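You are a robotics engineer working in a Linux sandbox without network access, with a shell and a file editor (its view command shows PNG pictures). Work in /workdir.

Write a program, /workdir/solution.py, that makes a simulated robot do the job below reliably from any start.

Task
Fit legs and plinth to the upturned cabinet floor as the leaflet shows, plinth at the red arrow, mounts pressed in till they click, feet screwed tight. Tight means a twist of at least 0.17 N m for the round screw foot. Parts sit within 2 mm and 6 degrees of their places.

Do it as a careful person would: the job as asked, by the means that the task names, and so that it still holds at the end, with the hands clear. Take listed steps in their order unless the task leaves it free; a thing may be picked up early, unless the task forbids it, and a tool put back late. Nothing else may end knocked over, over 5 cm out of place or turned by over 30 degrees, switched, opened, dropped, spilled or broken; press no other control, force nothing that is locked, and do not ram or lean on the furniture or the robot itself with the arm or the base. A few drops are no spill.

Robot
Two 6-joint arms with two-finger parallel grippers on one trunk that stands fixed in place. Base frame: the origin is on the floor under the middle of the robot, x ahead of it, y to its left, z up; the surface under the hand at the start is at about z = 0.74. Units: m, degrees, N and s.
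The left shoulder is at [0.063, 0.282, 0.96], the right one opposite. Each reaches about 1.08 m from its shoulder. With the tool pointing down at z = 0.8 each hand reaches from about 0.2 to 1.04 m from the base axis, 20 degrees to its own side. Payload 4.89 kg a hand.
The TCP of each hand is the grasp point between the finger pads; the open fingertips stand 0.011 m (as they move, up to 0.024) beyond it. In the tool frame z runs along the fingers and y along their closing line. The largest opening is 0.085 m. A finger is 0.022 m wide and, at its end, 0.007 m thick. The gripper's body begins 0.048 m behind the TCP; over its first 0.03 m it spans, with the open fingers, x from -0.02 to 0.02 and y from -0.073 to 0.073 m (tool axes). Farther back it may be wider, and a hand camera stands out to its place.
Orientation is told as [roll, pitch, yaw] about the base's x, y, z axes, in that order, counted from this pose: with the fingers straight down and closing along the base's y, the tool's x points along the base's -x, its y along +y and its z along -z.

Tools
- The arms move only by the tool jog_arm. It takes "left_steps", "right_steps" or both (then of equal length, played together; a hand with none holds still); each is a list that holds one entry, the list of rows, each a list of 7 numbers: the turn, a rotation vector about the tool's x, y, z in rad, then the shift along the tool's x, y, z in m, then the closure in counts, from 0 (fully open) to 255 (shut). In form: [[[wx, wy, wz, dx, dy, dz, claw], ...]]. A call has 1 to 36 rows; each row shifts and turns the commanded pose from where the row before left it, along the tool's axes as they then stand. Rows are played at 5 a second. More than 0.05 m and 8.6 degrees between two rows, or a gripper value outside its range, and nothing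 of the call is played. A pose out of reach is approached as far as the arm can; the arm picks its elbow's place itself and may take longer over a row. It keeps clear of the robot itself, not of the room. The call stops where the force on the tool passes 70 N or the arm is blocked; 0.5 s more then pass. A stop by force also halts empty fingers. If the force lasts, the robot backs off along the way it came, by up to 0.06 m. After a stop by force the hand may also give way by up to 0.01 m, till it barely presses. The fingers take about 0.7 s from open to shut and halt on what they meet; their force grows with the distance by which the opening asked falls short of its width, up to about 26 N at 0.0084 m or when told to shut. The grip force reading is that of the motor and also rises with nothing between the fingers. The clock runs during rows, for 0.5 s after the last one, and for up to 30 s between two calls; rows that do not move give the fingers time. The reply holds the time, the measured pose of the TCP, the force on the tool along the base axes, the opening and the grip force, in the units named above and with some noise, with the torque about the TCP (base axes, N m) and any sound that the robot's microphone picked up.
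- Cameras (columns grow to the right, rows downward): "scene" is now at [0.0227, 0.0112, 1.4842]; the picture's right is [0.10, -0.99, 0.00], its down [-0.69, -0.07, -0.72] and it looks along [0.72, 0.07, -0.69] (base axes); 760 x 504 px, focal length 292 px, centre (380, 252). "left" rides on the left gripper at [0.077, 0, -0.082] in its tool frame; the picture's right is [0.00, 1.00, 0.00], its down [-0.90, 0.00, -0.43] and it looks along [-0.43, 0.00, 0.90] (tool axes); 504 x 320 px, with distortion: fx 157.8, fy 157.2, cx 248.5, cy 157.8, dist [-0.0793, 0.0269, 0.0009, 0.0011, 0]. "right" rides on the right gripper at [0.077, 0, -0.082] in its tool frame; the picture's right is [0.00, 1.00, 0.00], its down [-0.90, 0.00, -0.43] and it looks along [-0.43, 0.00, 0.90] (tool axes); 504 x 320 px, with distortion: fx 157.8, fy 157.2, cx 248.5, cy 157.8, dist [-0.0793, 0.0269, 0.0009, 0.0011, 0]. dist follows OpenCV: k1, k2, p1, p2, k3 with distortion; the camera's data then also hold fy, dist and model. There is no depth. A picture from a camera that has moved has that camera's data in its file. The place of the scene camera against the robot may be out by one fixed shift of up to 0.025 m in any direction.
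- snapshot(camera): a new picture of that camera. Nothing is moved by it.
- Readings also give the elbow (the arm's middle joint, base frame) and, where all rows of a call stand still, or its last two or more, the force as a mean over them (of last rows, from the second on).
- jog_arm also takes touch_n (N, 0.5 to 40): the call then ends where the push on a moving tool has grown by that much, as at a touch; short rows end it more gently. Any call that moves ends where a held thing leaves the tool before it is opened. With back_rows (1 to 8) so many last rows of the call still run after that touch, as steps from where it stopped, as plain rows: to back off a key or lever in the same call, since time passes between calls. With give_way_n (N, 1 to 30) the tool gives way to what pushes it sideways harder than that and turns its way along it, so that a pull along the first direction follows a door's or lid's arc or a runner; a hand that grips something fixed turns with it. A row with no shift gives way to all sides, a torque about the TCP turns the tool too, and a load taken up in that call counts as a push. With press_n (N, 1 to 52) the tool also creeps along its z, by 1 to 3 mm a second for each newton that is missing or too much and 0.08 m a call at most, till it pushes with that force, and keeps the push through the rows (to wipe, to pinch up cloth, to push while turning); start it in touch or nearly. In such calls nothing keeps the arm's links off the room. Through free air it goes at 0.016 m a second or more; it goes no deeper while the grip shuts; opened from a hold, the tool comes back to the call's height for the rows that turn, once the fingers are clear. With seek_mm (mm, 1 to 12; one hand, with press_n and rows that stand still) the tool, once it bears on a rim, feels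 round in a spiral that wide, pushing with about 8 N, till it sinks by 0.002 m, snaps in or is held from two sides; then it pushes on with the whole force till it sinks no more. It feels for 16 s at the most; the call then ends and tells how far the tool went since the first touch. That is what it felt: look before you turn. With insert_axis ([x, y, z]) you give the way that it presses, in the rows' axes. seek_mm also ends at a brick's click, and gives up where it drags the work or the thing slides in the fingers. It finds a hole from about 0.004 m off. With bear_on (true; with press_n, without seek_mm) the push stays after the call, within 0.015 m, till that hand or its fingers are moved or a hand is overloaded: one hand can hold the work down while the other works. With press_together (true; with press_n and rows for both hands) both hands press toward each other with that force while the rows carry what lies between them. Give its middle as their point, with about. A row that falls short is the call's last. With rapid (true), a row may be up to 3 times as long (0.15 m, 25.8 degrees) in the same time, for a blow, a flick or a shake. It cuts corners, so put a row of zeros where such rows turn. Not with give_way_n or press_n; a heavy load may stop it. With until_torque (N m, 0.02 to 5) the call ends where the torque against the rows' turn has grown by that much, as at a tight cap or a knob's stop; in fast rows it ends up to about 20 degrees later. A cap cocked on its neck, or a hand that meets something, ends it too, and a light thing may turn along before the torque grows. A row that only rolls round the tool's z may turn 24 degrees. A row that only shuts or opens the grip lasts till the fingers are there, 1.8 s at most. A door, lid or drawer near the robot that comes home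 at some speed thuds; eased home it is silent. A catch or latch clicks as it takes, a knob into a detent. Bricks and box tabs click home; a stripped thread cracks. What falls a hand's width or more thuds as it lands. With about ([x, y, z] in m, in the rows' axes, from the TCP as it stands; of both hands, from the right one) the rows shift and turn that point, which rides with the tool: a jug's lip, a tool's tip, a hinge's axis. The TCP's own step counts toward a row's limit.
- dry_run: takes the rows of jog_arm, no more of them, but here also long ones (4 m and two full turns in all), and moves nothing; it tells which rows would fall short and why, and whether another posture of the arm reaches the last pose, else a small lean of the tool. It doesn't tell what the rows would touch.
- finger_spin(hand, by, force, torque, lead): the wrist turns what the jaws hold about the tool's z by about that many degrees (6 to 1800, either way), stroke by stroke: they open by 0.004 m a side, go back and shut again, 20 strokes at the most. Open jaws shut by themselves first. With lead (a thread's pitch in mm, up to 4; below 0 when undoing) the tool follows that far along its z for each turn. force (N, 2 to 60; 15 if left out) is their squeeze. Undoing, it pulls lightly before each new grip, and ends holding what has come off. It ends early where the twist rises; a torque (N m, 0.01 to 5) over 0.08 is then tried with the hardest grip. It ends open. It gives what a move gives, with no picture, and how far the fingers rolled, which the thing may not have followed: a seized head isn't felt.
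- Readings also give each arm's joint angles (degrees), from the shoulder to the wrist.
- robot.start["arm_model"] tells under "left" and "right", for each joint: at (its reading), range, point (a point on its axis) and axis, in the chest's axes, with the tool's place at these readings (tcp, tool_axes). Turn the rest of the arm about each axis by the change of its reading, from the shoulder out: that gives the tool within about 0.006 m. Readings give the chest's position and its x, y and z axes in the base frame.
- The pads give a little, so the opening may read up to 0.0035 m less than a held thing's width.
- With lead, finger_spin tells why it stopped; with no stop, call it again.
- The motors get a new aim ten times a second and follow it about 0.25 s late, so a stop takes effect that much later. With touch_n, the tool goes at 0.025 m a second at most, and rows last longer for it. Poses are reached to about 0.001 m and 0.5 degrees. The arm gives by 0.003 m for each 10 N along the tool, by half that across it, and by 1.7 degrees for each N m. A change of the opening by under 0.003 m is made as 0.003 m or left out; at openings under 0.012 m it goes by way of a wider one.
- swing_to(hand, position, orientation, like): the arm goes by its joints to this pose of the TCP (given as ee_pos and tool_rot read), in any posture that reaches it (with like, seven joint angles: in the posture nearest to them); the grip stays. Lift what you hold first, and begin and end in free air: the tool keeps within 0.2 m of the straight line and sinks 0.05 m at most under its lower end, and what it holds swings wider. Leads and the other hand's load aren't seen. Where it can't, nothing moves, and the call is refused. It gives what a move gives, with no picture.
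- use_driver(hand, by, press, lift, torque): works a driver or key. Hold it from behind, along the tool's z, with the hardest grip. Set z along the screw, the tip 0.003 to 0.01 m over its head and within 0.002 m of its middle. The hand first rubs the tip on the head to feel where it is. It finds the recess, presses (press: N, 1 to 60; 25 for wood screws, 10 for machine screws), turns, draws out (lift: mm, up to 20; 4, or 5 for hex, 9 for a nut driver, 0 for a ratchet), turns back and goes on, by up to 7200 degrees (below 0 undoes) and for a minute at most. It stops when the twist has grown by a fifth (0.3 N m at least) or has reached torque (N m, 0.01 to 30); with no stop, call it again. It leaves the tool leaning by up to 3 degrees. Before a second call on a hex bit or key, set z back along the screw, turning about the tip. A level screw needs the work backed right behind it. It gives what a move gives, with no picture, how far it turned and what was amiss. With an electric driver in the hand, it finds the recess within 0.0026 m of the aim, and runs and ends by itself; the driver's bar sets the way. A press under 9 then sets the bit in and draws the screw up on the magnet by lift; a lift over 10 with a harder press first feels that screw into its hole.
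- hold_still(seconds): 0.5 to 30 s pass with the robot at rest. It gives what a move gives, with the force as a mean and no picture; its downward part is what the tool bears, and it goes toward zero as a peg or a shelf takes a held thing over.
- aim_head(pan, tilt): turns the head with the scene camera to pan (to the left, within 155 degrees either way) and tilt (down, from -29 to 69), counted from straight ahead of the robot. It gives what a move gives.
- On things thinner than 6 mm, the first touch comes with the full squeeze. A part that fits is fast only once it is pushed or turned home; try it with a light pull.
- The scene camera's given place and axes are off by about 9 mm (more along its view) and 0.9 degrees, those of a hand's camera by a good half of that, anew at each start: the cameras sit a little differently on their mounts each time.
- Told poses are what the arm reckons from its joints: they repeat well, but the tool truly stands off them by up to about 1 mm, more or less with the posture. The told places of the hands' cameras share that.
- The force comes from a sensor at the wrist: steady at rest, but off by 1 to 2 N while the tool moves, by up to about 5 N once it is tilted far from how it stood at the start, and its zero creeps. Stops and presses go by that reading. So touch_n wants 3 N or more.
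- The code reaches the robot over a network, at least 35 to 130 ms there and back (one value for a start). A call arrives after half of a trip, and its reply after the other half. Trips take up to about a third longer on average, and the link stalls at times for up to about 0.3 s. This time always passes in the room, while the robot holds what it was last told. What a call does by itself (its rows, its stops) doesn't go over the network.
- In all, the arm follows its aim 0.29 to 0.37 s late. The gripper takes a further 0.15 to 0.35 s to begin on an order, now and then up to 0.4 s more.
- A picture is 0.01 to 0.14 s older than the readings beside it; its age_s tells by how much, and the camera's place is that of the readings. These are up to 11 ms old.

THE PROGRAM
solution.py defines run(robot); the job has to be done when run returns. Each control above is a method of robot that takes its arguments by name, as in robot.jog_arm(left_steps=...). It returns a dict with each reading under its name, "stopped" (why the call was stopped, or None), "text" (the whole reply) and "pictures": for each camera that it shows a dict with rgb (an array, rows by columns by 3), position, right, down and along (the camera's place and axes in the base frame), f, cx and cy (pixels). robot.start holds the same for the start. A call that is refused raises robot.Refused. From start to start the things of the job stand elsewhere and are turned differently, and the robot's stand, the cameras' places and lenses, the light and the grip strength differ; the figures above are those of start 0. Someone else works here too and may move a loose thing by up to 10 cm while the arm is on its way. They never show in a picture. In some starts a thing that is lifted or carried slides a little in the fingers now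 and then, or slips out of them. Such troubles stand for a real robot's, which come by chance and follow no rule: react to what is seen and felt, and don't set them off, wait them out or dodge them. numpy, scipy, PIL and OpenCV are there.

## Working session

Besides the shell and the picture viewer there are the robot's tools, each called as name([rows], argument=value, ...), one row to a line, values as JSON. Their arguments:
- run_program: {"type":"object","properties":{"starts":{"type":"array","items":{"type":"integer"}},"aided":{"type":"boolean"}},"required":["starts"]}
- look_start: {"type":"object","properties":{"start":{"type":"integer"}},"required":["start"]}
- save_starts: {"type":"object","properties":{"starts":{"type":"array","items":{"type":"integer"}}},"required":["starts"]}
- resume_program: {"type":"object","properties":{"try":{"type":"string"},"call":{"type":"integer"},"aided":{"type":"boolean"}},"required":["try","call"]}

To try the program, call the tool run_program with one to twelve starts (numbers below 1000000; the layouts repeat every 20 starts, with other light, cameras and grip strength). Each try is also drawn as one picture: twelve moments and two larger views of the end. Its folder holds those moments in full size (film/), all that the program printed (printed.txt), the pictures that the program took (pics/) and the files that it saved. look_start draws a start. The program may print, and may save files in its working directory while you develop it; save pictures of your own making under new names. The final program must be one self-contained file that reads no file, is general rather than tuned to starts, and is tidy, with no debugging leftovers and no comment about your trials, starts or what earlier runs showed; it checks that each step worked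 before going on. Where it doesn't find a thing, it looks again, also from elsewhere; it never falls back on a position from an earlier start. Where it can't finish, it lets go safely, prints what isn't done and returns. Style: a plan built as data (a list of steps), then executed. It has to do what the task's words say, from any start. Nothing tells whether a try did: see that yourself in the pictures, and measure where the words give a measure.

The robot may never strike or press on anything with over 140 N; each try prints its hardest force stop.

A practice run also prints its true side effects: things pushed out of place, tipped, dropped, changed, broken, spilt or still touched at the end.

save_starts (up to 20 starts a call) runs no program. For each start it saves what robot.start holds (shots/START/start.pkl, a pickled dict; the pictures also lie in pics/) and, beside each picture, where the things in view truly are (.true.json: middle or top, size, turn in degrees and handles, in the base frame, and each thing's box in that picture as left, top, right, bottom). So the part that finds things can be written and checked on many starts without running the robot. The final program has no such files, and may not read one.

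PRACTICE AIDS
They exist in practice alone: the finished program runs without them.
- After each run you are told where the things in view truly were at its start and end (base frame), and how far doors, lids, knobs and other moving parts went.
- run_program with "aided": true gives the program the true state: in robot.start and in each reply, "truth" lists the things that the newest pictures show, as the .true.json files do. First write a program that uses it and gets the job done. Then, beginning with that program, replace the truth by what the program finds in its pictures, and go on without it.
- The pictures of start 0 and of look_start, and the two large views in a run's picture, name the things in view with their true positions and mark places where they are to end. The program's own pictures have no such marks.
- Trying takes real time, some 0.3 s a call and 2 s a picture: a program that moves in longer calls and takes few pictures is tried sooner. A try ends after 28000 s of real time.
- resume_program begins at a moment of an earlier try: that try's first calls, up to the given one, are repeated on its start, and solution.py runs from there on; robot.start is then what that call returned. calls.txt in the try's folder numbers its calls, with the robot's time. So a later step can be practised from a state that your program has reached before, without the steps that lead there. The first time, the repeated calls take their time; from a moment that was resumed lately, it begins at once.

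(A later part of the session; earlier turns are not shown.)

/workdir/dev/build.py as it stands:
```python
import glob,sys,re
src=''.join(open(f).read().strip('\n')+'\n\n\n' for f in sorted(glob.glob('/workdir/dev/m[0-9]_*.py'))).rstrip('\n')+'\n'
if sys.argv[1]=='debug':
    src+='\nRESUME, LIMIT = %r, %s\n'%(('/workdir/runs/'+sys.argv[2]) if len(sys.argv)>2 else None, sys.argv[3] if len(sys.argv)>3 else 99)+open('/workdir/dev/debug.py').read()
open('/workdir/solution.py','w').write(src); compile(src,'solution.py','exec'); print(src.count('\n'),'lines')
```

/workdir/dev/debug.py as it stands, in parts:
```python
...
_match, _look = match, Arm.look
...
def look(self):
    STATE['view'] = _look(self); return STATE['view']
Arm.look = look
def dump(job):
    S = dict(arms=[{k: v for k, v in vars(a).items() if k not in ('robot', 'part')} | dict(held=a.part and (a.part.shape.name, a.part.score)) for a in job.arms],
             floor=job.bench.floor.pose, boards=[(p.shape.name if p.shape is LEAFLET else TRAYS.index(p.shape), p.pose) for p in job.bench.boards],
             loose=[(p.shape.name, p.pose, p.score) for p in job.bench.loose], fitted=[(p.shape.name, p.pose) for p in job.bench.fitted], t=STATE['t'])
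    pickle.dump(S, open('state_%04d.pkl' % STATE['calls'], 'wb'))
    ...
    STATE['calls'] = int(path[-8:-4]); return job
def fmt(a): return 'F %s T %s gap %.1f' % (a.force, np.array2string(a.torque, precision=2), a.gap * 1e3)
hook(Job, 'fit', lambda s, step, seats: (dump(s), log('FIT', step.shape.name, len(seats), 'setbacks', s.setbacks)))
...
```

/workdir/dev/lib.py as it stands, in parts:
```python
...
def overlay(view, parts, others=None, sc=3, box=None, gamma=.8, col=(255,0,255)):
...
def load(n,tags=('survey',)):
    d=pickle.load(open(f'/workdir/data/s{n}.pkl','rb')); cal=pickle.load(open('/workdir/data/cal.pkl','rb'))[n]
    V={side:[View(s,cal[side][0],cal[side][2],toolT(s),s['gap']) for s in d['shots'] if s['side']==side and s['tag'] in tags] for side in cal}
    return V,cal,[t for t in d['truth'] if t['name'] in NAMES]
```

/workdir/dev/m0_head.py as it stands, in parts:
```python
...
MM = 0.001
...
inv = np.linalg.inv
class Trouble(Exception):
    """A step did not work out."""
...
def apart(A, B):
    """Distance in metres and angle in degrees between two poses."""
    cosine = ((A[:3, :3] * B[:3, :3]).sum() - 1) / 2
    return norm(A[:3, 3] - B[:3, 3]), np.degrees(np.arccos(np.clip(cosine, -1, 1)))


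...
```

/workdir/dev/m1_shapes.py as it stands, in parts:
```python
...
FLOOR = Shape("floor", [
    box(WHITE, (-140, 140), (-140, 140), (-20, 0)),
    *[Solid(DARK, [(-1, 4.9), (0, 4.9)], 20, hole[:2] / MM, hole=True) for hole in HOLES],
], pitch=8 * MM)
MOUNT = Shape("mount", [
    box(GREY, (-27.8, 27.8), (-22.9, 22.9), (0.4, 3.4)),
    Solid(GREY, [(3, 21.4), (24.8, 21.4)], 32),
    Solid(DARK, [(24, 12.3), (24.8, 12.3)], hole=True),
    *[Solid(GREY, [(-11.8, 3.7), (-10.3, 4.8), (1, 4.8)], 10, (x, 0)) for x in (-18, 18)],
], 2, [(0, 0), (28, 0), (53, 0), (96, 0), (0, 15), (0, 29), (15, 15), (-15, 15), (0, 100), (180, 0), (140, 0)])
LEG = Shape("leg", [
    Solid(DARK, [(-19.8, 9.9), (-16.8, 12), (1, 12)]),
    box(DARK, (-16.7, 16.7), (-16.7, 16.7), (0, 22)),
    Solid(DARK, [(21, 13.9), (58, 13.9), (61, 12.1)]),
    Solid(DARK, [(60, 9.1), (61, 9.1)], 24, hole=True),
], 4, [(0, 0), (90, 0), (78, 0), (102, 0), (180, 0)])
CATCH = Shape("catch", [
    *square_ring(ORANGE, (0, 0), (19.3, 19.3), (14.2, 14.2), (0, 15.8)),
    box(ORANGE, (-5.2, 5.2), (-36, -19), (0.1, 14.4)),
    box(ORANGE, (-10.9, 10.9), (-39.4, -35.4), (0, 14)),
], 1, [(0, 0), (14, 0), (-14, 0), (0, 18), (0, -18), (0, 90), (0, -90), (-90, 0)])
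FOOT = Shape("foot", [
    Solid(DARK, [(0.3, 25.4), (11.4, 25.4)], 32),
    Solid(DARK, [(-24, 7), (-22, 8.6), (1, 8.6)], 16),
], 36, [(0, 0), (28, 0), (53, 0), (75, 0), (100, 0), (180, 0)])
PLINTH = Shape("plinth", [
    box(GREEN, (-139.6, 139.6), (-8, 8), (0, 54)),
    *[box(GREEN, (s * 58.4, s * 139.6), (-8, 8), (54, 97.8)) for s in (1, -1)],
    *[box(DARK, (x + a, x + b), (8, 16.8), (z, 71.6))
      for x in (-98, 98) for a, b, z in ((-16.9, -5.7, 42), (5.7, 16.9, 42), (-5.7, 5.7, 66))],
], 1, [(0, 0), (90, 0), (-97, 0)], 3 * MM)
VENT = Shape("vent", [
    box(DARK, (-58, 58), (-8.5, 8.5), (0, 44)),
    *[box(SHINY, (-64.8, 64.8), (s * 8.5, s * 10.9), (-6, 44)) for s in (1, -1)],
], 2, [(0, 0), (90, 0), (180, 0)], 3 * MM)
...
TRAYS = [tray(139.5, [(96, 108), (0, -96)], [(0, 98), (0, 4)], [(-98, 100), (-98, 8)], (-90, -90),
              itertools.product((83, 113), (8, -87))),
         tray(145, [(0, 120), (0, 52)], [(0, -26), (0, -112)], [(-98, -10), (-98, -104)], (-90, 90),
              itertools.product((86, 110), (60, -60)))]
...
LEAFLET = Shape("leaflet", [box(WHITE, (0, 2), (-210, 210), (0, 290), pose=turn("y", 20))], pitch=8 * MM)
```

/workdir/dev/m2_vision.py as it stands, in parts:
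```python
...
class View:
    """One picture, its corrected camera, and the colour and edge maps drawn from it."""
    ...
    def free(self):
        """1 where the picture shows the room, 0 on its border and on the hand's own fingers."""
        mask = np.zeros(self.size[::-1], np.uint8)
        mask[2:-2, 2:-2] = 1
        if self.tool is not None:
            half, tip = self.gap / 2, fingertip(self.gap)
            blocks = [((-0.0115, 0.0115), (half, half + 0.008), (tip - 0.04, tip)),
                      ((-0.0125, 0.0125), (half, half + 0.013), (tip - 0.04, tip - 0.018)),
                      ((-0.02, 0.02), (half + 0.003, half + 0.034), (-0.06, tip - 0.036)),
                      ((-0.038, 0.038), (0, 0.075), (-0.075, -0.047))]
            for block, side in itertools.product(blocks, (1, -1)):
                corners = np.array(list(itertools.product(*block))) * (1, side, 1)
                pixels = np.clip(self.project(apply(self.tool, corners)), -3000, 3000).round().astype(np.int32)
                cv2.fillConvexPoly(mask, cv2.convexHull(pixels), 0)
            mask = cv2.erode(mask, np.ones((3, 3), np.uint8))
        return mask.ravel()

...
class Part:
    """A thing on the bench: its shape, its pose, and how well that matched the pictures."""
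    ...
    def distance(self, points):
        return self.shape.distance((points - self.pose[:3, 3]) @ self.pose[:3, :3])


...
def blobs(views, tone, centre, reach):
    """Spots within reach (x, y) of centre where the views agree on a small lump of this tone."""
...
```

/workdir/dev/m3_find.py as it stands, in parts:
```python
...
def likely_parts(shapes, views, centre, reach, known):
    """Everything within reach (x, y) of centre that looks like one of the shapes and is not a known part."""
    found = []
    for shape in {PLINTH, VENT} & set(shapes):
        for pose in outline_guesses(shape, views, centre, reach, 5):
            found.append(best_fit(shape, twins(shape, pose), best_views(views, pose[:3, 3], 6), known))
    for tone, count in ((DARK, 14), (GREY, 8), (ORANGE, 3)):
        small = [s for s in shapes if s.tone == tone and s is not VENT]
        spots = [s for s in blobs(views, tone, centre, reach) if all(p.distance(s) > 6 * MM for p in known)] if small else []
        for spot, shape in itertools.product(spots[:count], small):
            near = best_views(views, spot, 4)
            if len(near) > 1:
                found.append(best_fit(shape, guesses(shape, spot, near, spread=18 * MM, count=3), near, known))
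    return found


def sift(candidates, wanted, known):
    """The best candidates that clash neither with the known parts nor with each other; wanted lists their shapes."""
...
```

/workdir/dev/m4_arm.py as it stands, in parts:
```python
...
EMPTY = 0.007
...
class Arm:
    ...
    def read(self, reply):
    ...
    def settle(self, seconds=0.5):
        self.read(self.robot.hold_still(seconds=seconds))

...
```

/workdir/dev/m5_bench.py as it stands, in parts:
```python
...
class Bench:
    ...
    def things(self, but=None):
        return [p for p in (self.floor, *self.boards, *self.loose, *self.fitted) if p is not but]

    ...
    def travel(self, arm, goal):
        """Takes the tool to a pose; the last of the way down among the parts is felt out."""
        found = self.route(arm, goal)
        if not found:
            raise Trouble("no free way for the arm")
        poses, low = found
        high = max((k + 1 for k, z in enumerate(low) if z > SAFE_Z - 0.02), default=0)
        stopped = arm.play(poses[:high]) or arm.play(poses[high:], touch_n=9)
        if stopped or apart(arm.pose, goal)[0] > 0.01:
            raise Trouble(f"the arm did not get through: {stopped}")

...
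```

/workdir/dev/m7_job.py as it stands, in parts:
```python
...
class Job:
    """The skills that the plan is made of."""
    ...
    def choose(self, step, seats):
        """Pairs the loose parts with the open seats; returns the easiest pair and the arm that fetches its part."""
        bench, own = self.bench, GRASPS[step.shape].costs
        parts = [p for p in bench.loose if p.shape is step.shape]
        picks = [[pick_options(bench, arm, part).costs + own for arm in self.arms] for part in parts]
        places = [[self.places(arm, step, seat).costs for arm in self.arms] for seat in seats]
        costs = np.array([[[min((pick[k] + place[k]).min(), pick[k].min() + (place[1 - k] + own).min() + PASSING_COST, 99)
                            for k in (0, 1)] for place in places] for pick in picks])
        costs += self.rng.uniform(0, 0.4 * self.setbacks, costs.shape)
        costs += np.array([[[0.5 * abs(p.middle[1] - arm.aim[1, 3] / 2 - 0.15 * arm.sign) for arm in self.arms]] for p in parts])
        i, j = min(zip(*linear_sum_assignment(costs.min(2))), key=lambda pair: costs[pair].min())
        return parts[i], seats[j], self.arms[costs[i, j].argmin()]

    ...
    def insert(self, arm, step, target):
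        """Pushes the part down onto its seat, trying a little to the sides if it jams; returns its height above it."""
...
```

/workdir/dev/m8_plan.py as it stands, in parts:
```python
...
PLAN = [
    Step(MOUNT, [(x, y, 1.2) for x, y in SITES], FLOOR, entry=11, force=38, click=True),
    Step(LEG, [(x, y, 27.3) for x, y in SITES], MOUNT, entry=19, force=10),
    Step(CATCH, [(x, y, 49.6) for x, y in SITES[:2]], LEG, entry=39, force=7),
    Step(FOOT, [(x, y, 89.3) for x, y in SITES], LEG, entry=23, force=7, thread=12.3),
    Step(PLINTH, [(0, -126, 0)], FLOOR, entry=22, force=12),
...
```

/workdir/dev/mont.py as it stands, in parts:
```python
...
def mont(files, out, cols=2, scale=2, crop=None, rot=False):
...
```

```bash
cd /workdir && cat dev/mont.py; python3 - <<'E'
import sys,glob; sys.path.insert(0,'dev')
from mont import mont
f=sorted(glob.glob('runs/013_start101/dbg_*.jpg'))
mont([x for x in f if 76<=int(x.split('_')[-2])<=167][:16],'/tmp/a.png',4,1)
E
```

```text
import sys
from PIL import Image
def mont(files, out, cols=2, scale=2, crop=None, rot=False):
    ims=[Image.open(f).convert('RGB') if isinstance(f,str) else Image.fromarray(f) for f in files]
    if crop: ims=[i.crop(crop) for i in ims]
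    if rot: ims=[i.rotate(180) for i in ims]
    ims=[i.resize((int(i.width*scale),int(i.height*scale)),Image.BICUBIC) for i in ims]
    w=max(i.width for i in ims); h=max(i.height for i in ims)
    rows=(len(ims)+cols-1)//cols
    W=Image.new('RGB',(w*cols,h*rows))
    for k,i in enumerate(ims): W.paste(i,((k%cols)*w,(k//cols)*h))
    W.save(out)
```

View /tmp/a.png

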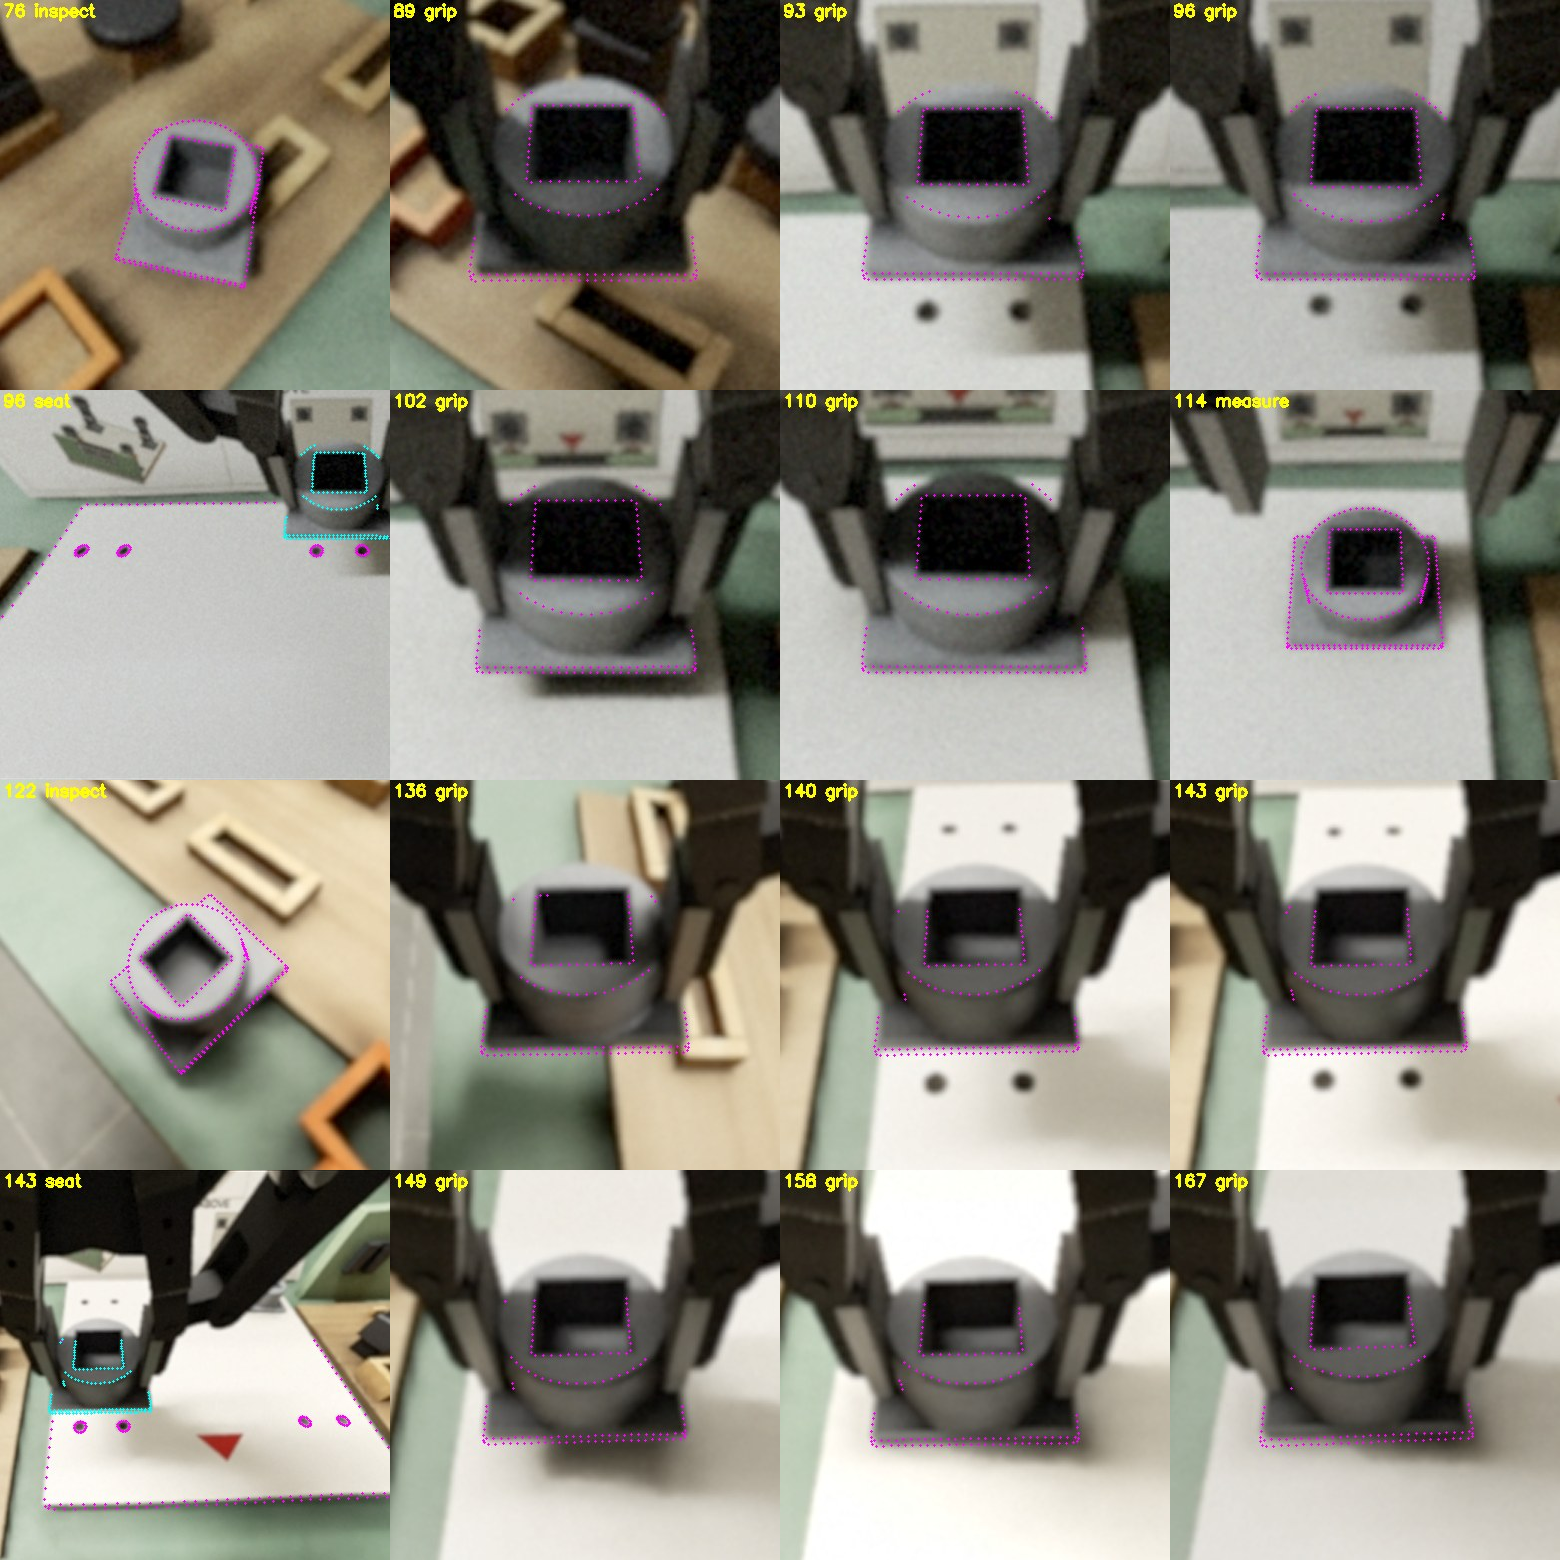

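```bash
cd /workdir && ls runs/013_start106/pics | sed -n 7,60p | tr '\n' ' '; cat runs/013_start106/pics/006_left.json; echo; sed -n 1,14p runs/013_start106/calls.txt | cut -c1-200; grep -n "snapshot" runs/013_start106/calls.txt | head -5
```

```text
001_scene.json 001_scene.png 006_left.json 006_left.png 009_left.json 009_left.png 013_left.json 013_left.png 017_left.json 017_left.png 021_left.json 021_left.png 024_left.json 024_left.png 028_left.json 028_left.png 031_left.json 031_left.png 035_left.json 035_left.png 038_left.json 038_left.png 042_left.json 042_left.png 047_right.json 047_right.png 050_right.json 050_right.png 054_right.json 054_right.png 058_right.json 058_right.png 061_right.json 061_right.png 065_right.json 065_right.png 068_right.json 068_right.png 072_right.json 072_right.png 075_right.json 075_right.png 079_right.json 079_right.png 082_right.json 082_right.png 087_right.json 087_right.png 091_right.json 091_right.png 094_right.json 094_right.png 106_right.json 106_right.png {"position": [0.6265, 0.1256, 0.9607], "right": [-0.0016, 1.0, 0.0027], "down": [0.641, -0.001, 0.7675], "along": [0.7675, 0.0029, -0.641], "f": 157.8, "cx": 248.5, "cy": 157.8, "fy": 157.2, "dist": [-0.0793, 0.0269, 0.0009, 0.0011, 0], "model": "radial", "age_s": 0.04}
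1 0.1 s snapshot
2 3.9 s jog_arm
3 6.3 s jog_arm
4 7.4 s hold_still
5 7.5 s snapshot
6 10.1 s jog_arm
7 11.2 s hold_still
8 11.3 s snapshot
9 13.3 s jog_arm
10 14.4 s hold_still
11 14.5 s snapshot
12 17.6 s jog_arm
13 18.7 s hold_still
14 18.8 s snapshot
1:1 0.1 s snapshot
5:5 7.5 s snapshot
8:8 11.3 s snapshot
11:11 14.5 s snapshot
14:14 18.8 s snapshot
```

```bash
cd /workdir && cut -c1-230 runs/013_start101/log.txt | sed -n '151,$p' | grep -v -E "push|grip 0" | cut -c1-200 | head -90
```

```text
 513  738.6      !! insert the leg does not go in
 513  738.6  RECOVER
 515  740.9  FIT leg 4 setbacks 1
 523  750.0    seat 0.50 [-4.1 -0.6  0. ] yaw 0.3 tool left [634.3 180.1 910.8] [-0.2  1.4 -1.9]
 537  767.1    inserted 0.9
 541  772.4    measure 0.50 [ 0.3  0.3 -1.6] [ 0.5 -0.1  1.9] err [ 0.2 -1.2 -1.4] tilt 1/0 yaw 90/89.0
 541  772.4  FIT leg 3 setbacks 0
 541  772.4      choose right [ 716.4 -126.3  771.1] [ 1.1  0.3 23.5] 0.31 (98, 92, 27.3)
 542  776.3        !! travel the arm did not get through: None
 542  776.3  RECOVER
 544  778.5  FIT leg 3 setbacks 1
 544  778.5      choose right [ 716.4 -126.3  771.1] [ 1.1  0.3 23.5] 0.31 (98, -78, 27.3)
 551  789.7      inspect 0.41 [ 717.  -125.9  769.2] [ 0.2 -0.1 19.6] moved 2.0 err [0.  0.1 0.8] tilt 0/0 yaw 20/-161.0
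 551  789.7      grasp [ 0.  -0.2 49.9] [  0.   7. -90.] tool [ 717.2 -126.   819. ] [ 0.2  6.9 19.6] gap 39
 555  796.1      take, last match 0.42 err [ 0.1 -0.   0.5] tilt 0/0 yaw 19/-161.0
 561  804.0      took [-0.4  0.1 -0.1] [-0.5 -0.1  0.1] F [0.1 0.6 1. ] T [-0.04  0.01  0.03] gap 28.1 want 27.8
 567  811.7    seat 0.42 [-1.8 -0.7  0. ] yaw 0.7 tool right [627.5 -19.1 909.3] [ 1.4  6.5 -0.3]
 595  846.0    inserted -1.3
 599  851.6    measure 0.52 [ 0.1 -0.1 -2.6] [-0.4  0.4 -1.3] err [ 0.6  0.4 -2. ] tilt 1/0 yaw -3/177.0
 599  851.6  FIT leg 2 setbacks 0
 599  851.6      choose left [887.3 395.3 757. ] [90.4 -0.9 94.7] 0.42 (98, 92, 27.3)
 607  866.4      inspect 0.58 [886.8 396.5 757. ] [90.4 -0.8 94.1] moved 1.1 err [ 0.3 -1.1 -0.1] tilt 90/90 yaw 94/-169.0
 607  866.4      grasp [ 0.  11.4 11. ] [-90. -90.   0.] tool [897.9 397.1 768.3] [0.8 0.4 4.1] gap 44
 612  872.9      take, last match 0.56 err [ 0.4 -1.1 -0.1] tilt 90/90 yaw 94/-169.0
 618  881.8      took [-0.5 -0.1  0.2] [ 0.2 -0.2  0. ] F [-0.1  0.5  0. ] T [-0.07 -0.03 -0.02] gap 34.1 want 33.4
 621  885.5      HAND_OVER
 627  894.7      PUT_DOWN
 632  908.3      !! carry the leg has to be taken another way
 632  908.3  RECOVER
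 634  910.5    SEARCH
 647  926.4      update [('plinth', 0.54, 825, -253), ('vent', 0.29, 773, 347), ('catch', 0.43, 511, 291), ('foot', 0.39, 674, 455), ('foot', 0.38, 704, 538), ('foot', 0.37, 686, -393), ('leg', 0.48, 
 647  926.4  FIT leg 2 setbacks 1
 647  926.4      choose left [614.8 316.  766.4] [66.6  1.  88.2] 0.48 (-98, 92, 27.3)
 654  938.9      inspect 0.40 [614.9 316.3 766.4] [66.3  0.9 88. ] moved 0.4 err [-0.3 -2.2 -0.3] tilt 66/67 yaw 88/-1.0
 654  938.9      grasp [ 0.   8.9 51.5] [  0. -30. -90.] tool [658.4 315.2 795.3] [-1.1 36.3 -2.7] gap 39
 659  946.0      take, last match 0.52 err [-0.4 -2.2 -0.2] tilt 66/67 yaw 88/-1.0
 665  954.3      took [ 0.8  0.1 -0.2] [-0.   0.3  0.3] F [0.8 1.5 0.1] T [-0.19  0.04  0.1 ] gap 28.1 want 27.8
 671  963.4    seat 0.21 [0.2 1.4 0. ] yaw -0.1 tool left [797.4 174.7 908.2] [ -1.3 -28.4  -3.3]
 687  983.1    inserted -0.8
 691  989.3    measure 0.49 [-0.2  0.2 -2.2] [ 0.6 -0.1 -0.5] err [ 4.6 -1.9 -2. ] tilt 1/0 yaw 88/-2.0
 691  989.3  FIT leg 1 setbacks 0
 691  989.3      SURVEY
 717 1020.9          !! travel the arm did not get through: None
 717 1020.9  RECOVER
 719 1023.1  FIT leg 1 setbacks 1
 719 1023.1      SURVEY
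 745 1056.1          !! travel the arm did not get through: None
 745 1056.1  RECOVER
 747 1058.3  FIT leg 1 setbacks 2
 747 1058.3      SURVEY
 773 1091.2          !! travel the arm did not get through: None
 773 1091.2  RECOVER
 775 1093.4  FIT leg 1 setbacks 3
 775 1093.4      SURVEY
 801 1125.6          !! travel the arm did not get through: None
 801 1125.6  RECOVER
 803 1127.8  FIT leg 1 setbacks 4
 803 1127.8      SURVEY
 829 1160.1          !! travel the arm did not get through: None
 829 1160.1  RECOVER
 831 1162.3  FIT leg 1 setbacks 5
 831 1162.3      SURVEY
 857 1195.6          !! travel the arm did not get through: None
 857 1195.6  RECOVER
 859 1197.8  FIT leg 1 setbacks 6
 859 1197.8      SURVEY
 885 1231.6          !! travel the arm did not get through: None
 885 1231.6  RECOVER
 887 1233.8  FIT leg 1 setbacks 7
 887 1233.8      SURVEY
 913 1267.0          !! travel the arm did not get through: None
 914 1270.6    !! travel the arm did not get through: None
 914 1270.6  RECOVER
 916 1272.8  END wall 1771
```

```bash
cd /workdir && df -h . | tail -1; cat >> dev/lib.py <<'E'

import json, os
from PIL import Image
def pics(run):
    """[(call, side, picture)] of a run's hand pictures"""
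    d='/workdir/runs/'+run
    calls=[int(l.split()[0]) for l in open(d+'/calls.txt') if 'snapshot' in l]
    files=sorted([f for f in glob.glob(d+'/pics/*.png') if not os.path.basename(f).startswith('000_')],key=lambda f:int(os.path.basename(f).split('_')[0]))
    out=[]
    for c,f in zip(calls,files):
        out.append((c,f[:-4].split('_')[-1],f))
    return out
def picture(f):
    p=json.load(open(f[:-4]+'.json')); p['rgb']=np.array(Image.open(f).convert('RGB')); return p
CAMT=np.eye(4); _a=np.radians(25.5); CAMT[:3]=np.column_stack([(0,1,0),(-np.cos(_a),0,-np.sin(_a)),(-np.sin(_a),0,np.cos(_a)),(0.077,0,-0.082)])
def view_of(f,offset=np.zeros(6),white=np.ones(3),gap=.085):
    p=picture(f); v=View(p); return View(p,offset,white,v.told@inv(CAMT),gap)
E
cat > dev/t_stock.py <<'E'
exec(open('/workdir/dev/lib.py').read())
run=sys.argv[1]; S=pickle.load(open(sorted(glob.glob(f'/workdir/runs/{run}/state_*.pkl'))[0],'rb'))
n=int(sorted(glob.glob(f'/workdir/runs/{run}/state_*.pkl'))[0][-8:-4])
SH={s.name:s for s in (MOUNT,LEG,CATCH,FOOT,VENT,PLINTH,LEAFLET)}|dict(enumerate(TRAYS))
V={a['side']:[view_of(f,a['offset'],a['white']) for c,s,f in pics(run) if c<=n and s==a['side']] for a in S['arms']}
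parts=[Part(SH[a],b,c) for a,b,c in S['loose']]
if __name__=='__main__':
    side=sys.argv[2]
    mont([overlay(v,parts,sc=1) for v in V[side]],'/tmp/a.png',3,1)
E
OMP_NUM_THREADS=1 python3 dev/t_stock.py 013_start115 right
```

```text
/dev/vda        252G  2.5G   79G   4% /
```

View /tmp/a.png

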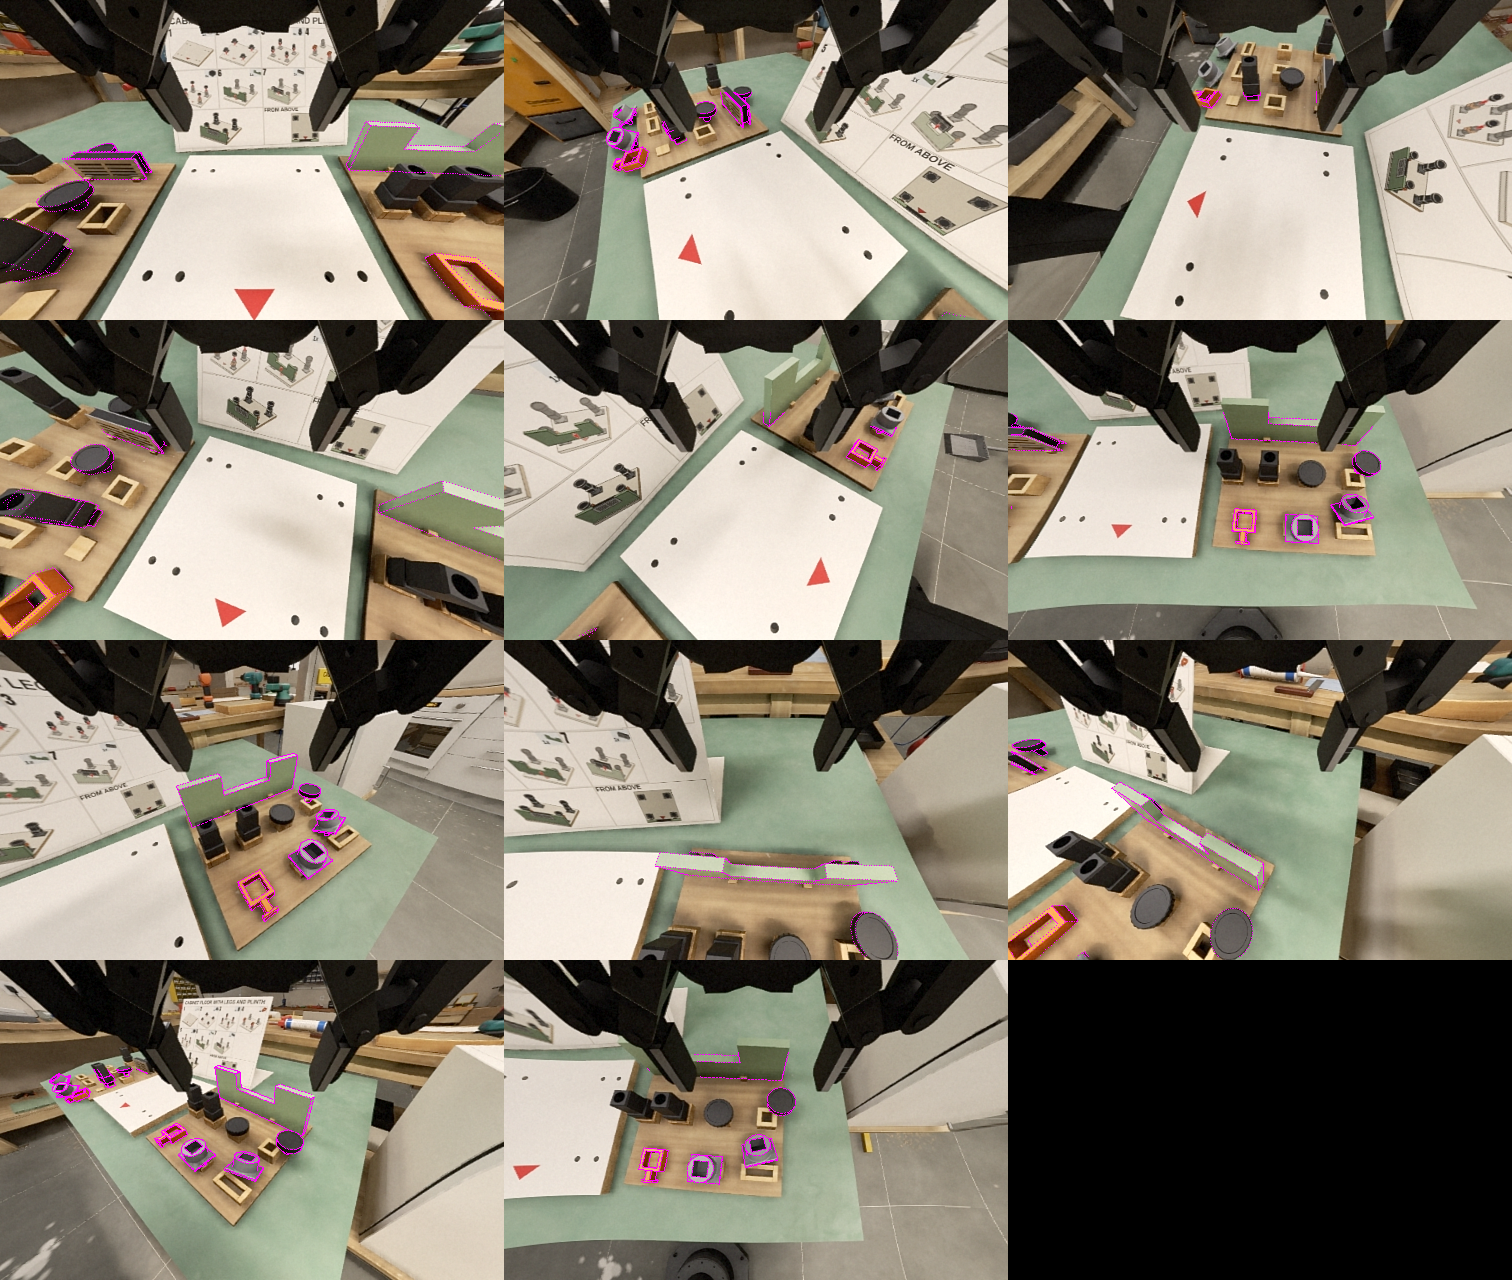

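```bash
cd /workdir && python3 - <<'E'
import re
def sub(f,a,b):
    s=open('dev/'+f).read(); assert s.count(a)==1,(f,a,s.count(a)); open('dev/'+f,'w').write(s.replace(a,b))
sub('m2_vision.py',"((-0.038, 0.038), (0, 0.075), (-0.075, -0.047))]","((-0.02, 0.02), (0, 0.075), (-0.075, -0.055))]")
sub('m3_find.py',"""        spots = [s for s in blobs(views, tone, centre, reach) if all(p.distance(s) > 6 * MM for p in known)] if small else []
""","""        spots = [spot for spot in (blobs(views, tone, centre, reach) if small else [])
                 if all(p.shape in TRAYS or p.distance(spot) > 6 * MM for p in known)]
""")
sub('m7_job.py',"PASSING_COST, 99)","PASSING_COST, 99.0)")
sub('m5_bench.py',"""        if stopped or apart(arm.pose, goal)[0] > 0.01:""","""        if apart(arm.pose, goal)[0] > 4 * MM:
            arm.settle()
        if stopped or apart(arm.pose, goal)[0] > 0.01:""")
E
cat > dev/sub.py <<'E'
def sub(f,a,b):
    s=open('/workdir/dev/'+f).read(); assert s.count(a)==1,(f,a,s.count(a)); open('/workdir/dev/'+f,'w').write(s.replace(a,b))
E
cat > dev/t_stock2.py <<'E'
exec(open('/workdir/dev/t_stock.py').read().split("if __name__")[0])
known=[Part(FLOOR,S['floor'])]+[Part(SH[n],p) for n,p in S['boards']]
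x,y=S['floor'][:2,3]; wanted=[s.shape for s in PLAN for _ in s.seats]
t0=time.time()
C=[p for side,sg in (('left',1),('right',-1)) for p in likely_parts(wanted,V[side],(x+.02,y+.32*sg),(.35,.34),known)]
R=sift(C,wanted,known); print(run,'%.0fs'%(time.time()-t0),len(R),[(p.shape.name,round(float(p.score),2),*map(int,p.middle*1e3)) for p in R])
print('next',[(p.shape.name,round(float(p.score),2),*map(int,p.middle*1e3)) for p in sift(C,wanted,known+R)])
E
export OMP_NUM_THREADS=1; (python3 dev/t_stock2.py 013_start115; python3 dev/t_stock2.py 013_start106) > /tmp/o1 & (python3 dev/t_stock2.py 013_start101; python3 dev/t_stock2.py 013_start107) > /tmp/o2; wait; cat /tmp/o1 /tmp/o2
```

```text
013_start115 57s 16 [('vent', 0.46, 774, 400, 773), ('mount', 0.66, 593, -196, 768), ('mount', 0.65, 520, 532, 761), ('mount', 0.65, 511, 426, 757), ('foot', 0.64, 701, 410, 766), ('leg', 0.64, 771, 549, 790), ('foot', 0.64, 689, -218, 767), ('leg', 0.63, 699, -73, 790), ('catch', 0.62, 597, -96, 757), ('foot', 0.61, 826, 465, 757), ('mount', 0.61, 624, -290, 767), ('plinth', 0.58, 793, -199, 798), ('leg', 0.57, 694, -140, 790), ('foot', 0.57, 711, -330, 766), ('catch', 0.57, 522, 350, 754), ('leg', 0.38, 623, 374, 782)]
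next []
013_start106 53s 16 [('plinth', 0.78, 799, -177, 797), ('mount', 0.73, 599, -196, 768), ('foot', 0.73, 702, -293, 767), ('mount', 0.67, 604, -290, 768), ('mount', 0.66, 571, 449, 762), ('leg', 0.65, 724, -66, 789), ('foot', 0.6, 697, -207, 767), ('leg', 0.6, 694, -129, 790), ('foot', 0.59, 722, 539, 765), ('mount', 0.58, 597, 605, 757), ('catch', 0.55, 592, -96, 757), ('leg', 0.53, 723, 346, 789), ('foot', 0.52, 694, 441, 765), ('vent', 0.29, 868, 402, 771), ('leg', 0.51, 820, 497, 787), ('catch', 0.44, 623, 351, 756)]
next []
013_start101 59s 16 [('mount', 0.56, 515, 373, 762), ('plinth', 0.56, 825, -253, 789), ('mount', 0.55, 607, 535, 761), ('vent', 0.3, 774, 347, 772), ('mount', 0.49, 581, -218, 768), ('catch', 0.43, 511, 291, 752), ('leg', 0.42, 907, 396, 756), ('foot', 0.39, 704, 538, 756), ('foot', 0.38, 674, 455, 765), ('foot', 0.37, 686, -393, 756), ('mount', 0.37, 503, -330, 762), ('foot', 0.35, 667, -263, 767), ('catch', 0.34, 570, -144, 756), ('leg', 0.33, 668, -184, 789), ('leg', 0.31, 716, -126, 791), ('leg', 0.28, 724, 297, 783)]
next []
013_start107 57s 16 [('vent', 0.39, 896, 296, 751), ('mount', 0.65, 629, -357, 768), ('mount', 0.6, 646, -456, 766), ('plinth', 0.59, 829, -339, 797), ('mount', 0.59, 571, 301, 763), ('mount', 0.57, 574, 415, 762), ('leg', 0.49, 735, -213, 790), ('leg', 0.47, 681, 213, 790), ('foot', 0.47, 697, 417, 766), ('foot', 0.46, 724, -359, 767), ('foot', 0.46, 696, 322, 767), ('leg', 0.45, 776, 319, 789), ('catch', 0.44, 572, 210, 753), ('leg', 0.44, 730, -281, 790), ('foot', 0.44, 743, -495, 756), ('catch', 0.37, 605, -289, 757)]
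next []
```

```bash
cd /workdir && python3 - <<'E'
exec(open('dev/sub.py').read())
sub('debug.py',"""def fmt(a):""","""def record(**k):
    with open('rec.pkl', 'ab') as f: pickle.dump(dict(call=STATE['calls'], truth=STATE['truth'], **k), f)
def meta(v): return dict(tool=v.tool, gap=v.gap, told=v.told, pose=v.pose, white=v.white, call=v.call)
_check = Job.check_grip
def passive(self, arm, *likely):
    view = arm.look()
    if arm.gap < EMPTY: raise Trouble('slipped out')
    record(kind='grip', view=meta(view), shape=arm.part.shape.name, grip=arm.grip, likely=likely, others=[(p.shape.name, p.pose) for p in self.bench.things()])
    return view
Job.check_grip = passive
def fmt(a):""")
sub('debug.py',"STATE['view'] = _look(self); return","STATE['view'] = _look(self); STATE['view'].call = STATE['calls']; return")
E
python3 dev/build.py debug
```

```text
1876 lines
```

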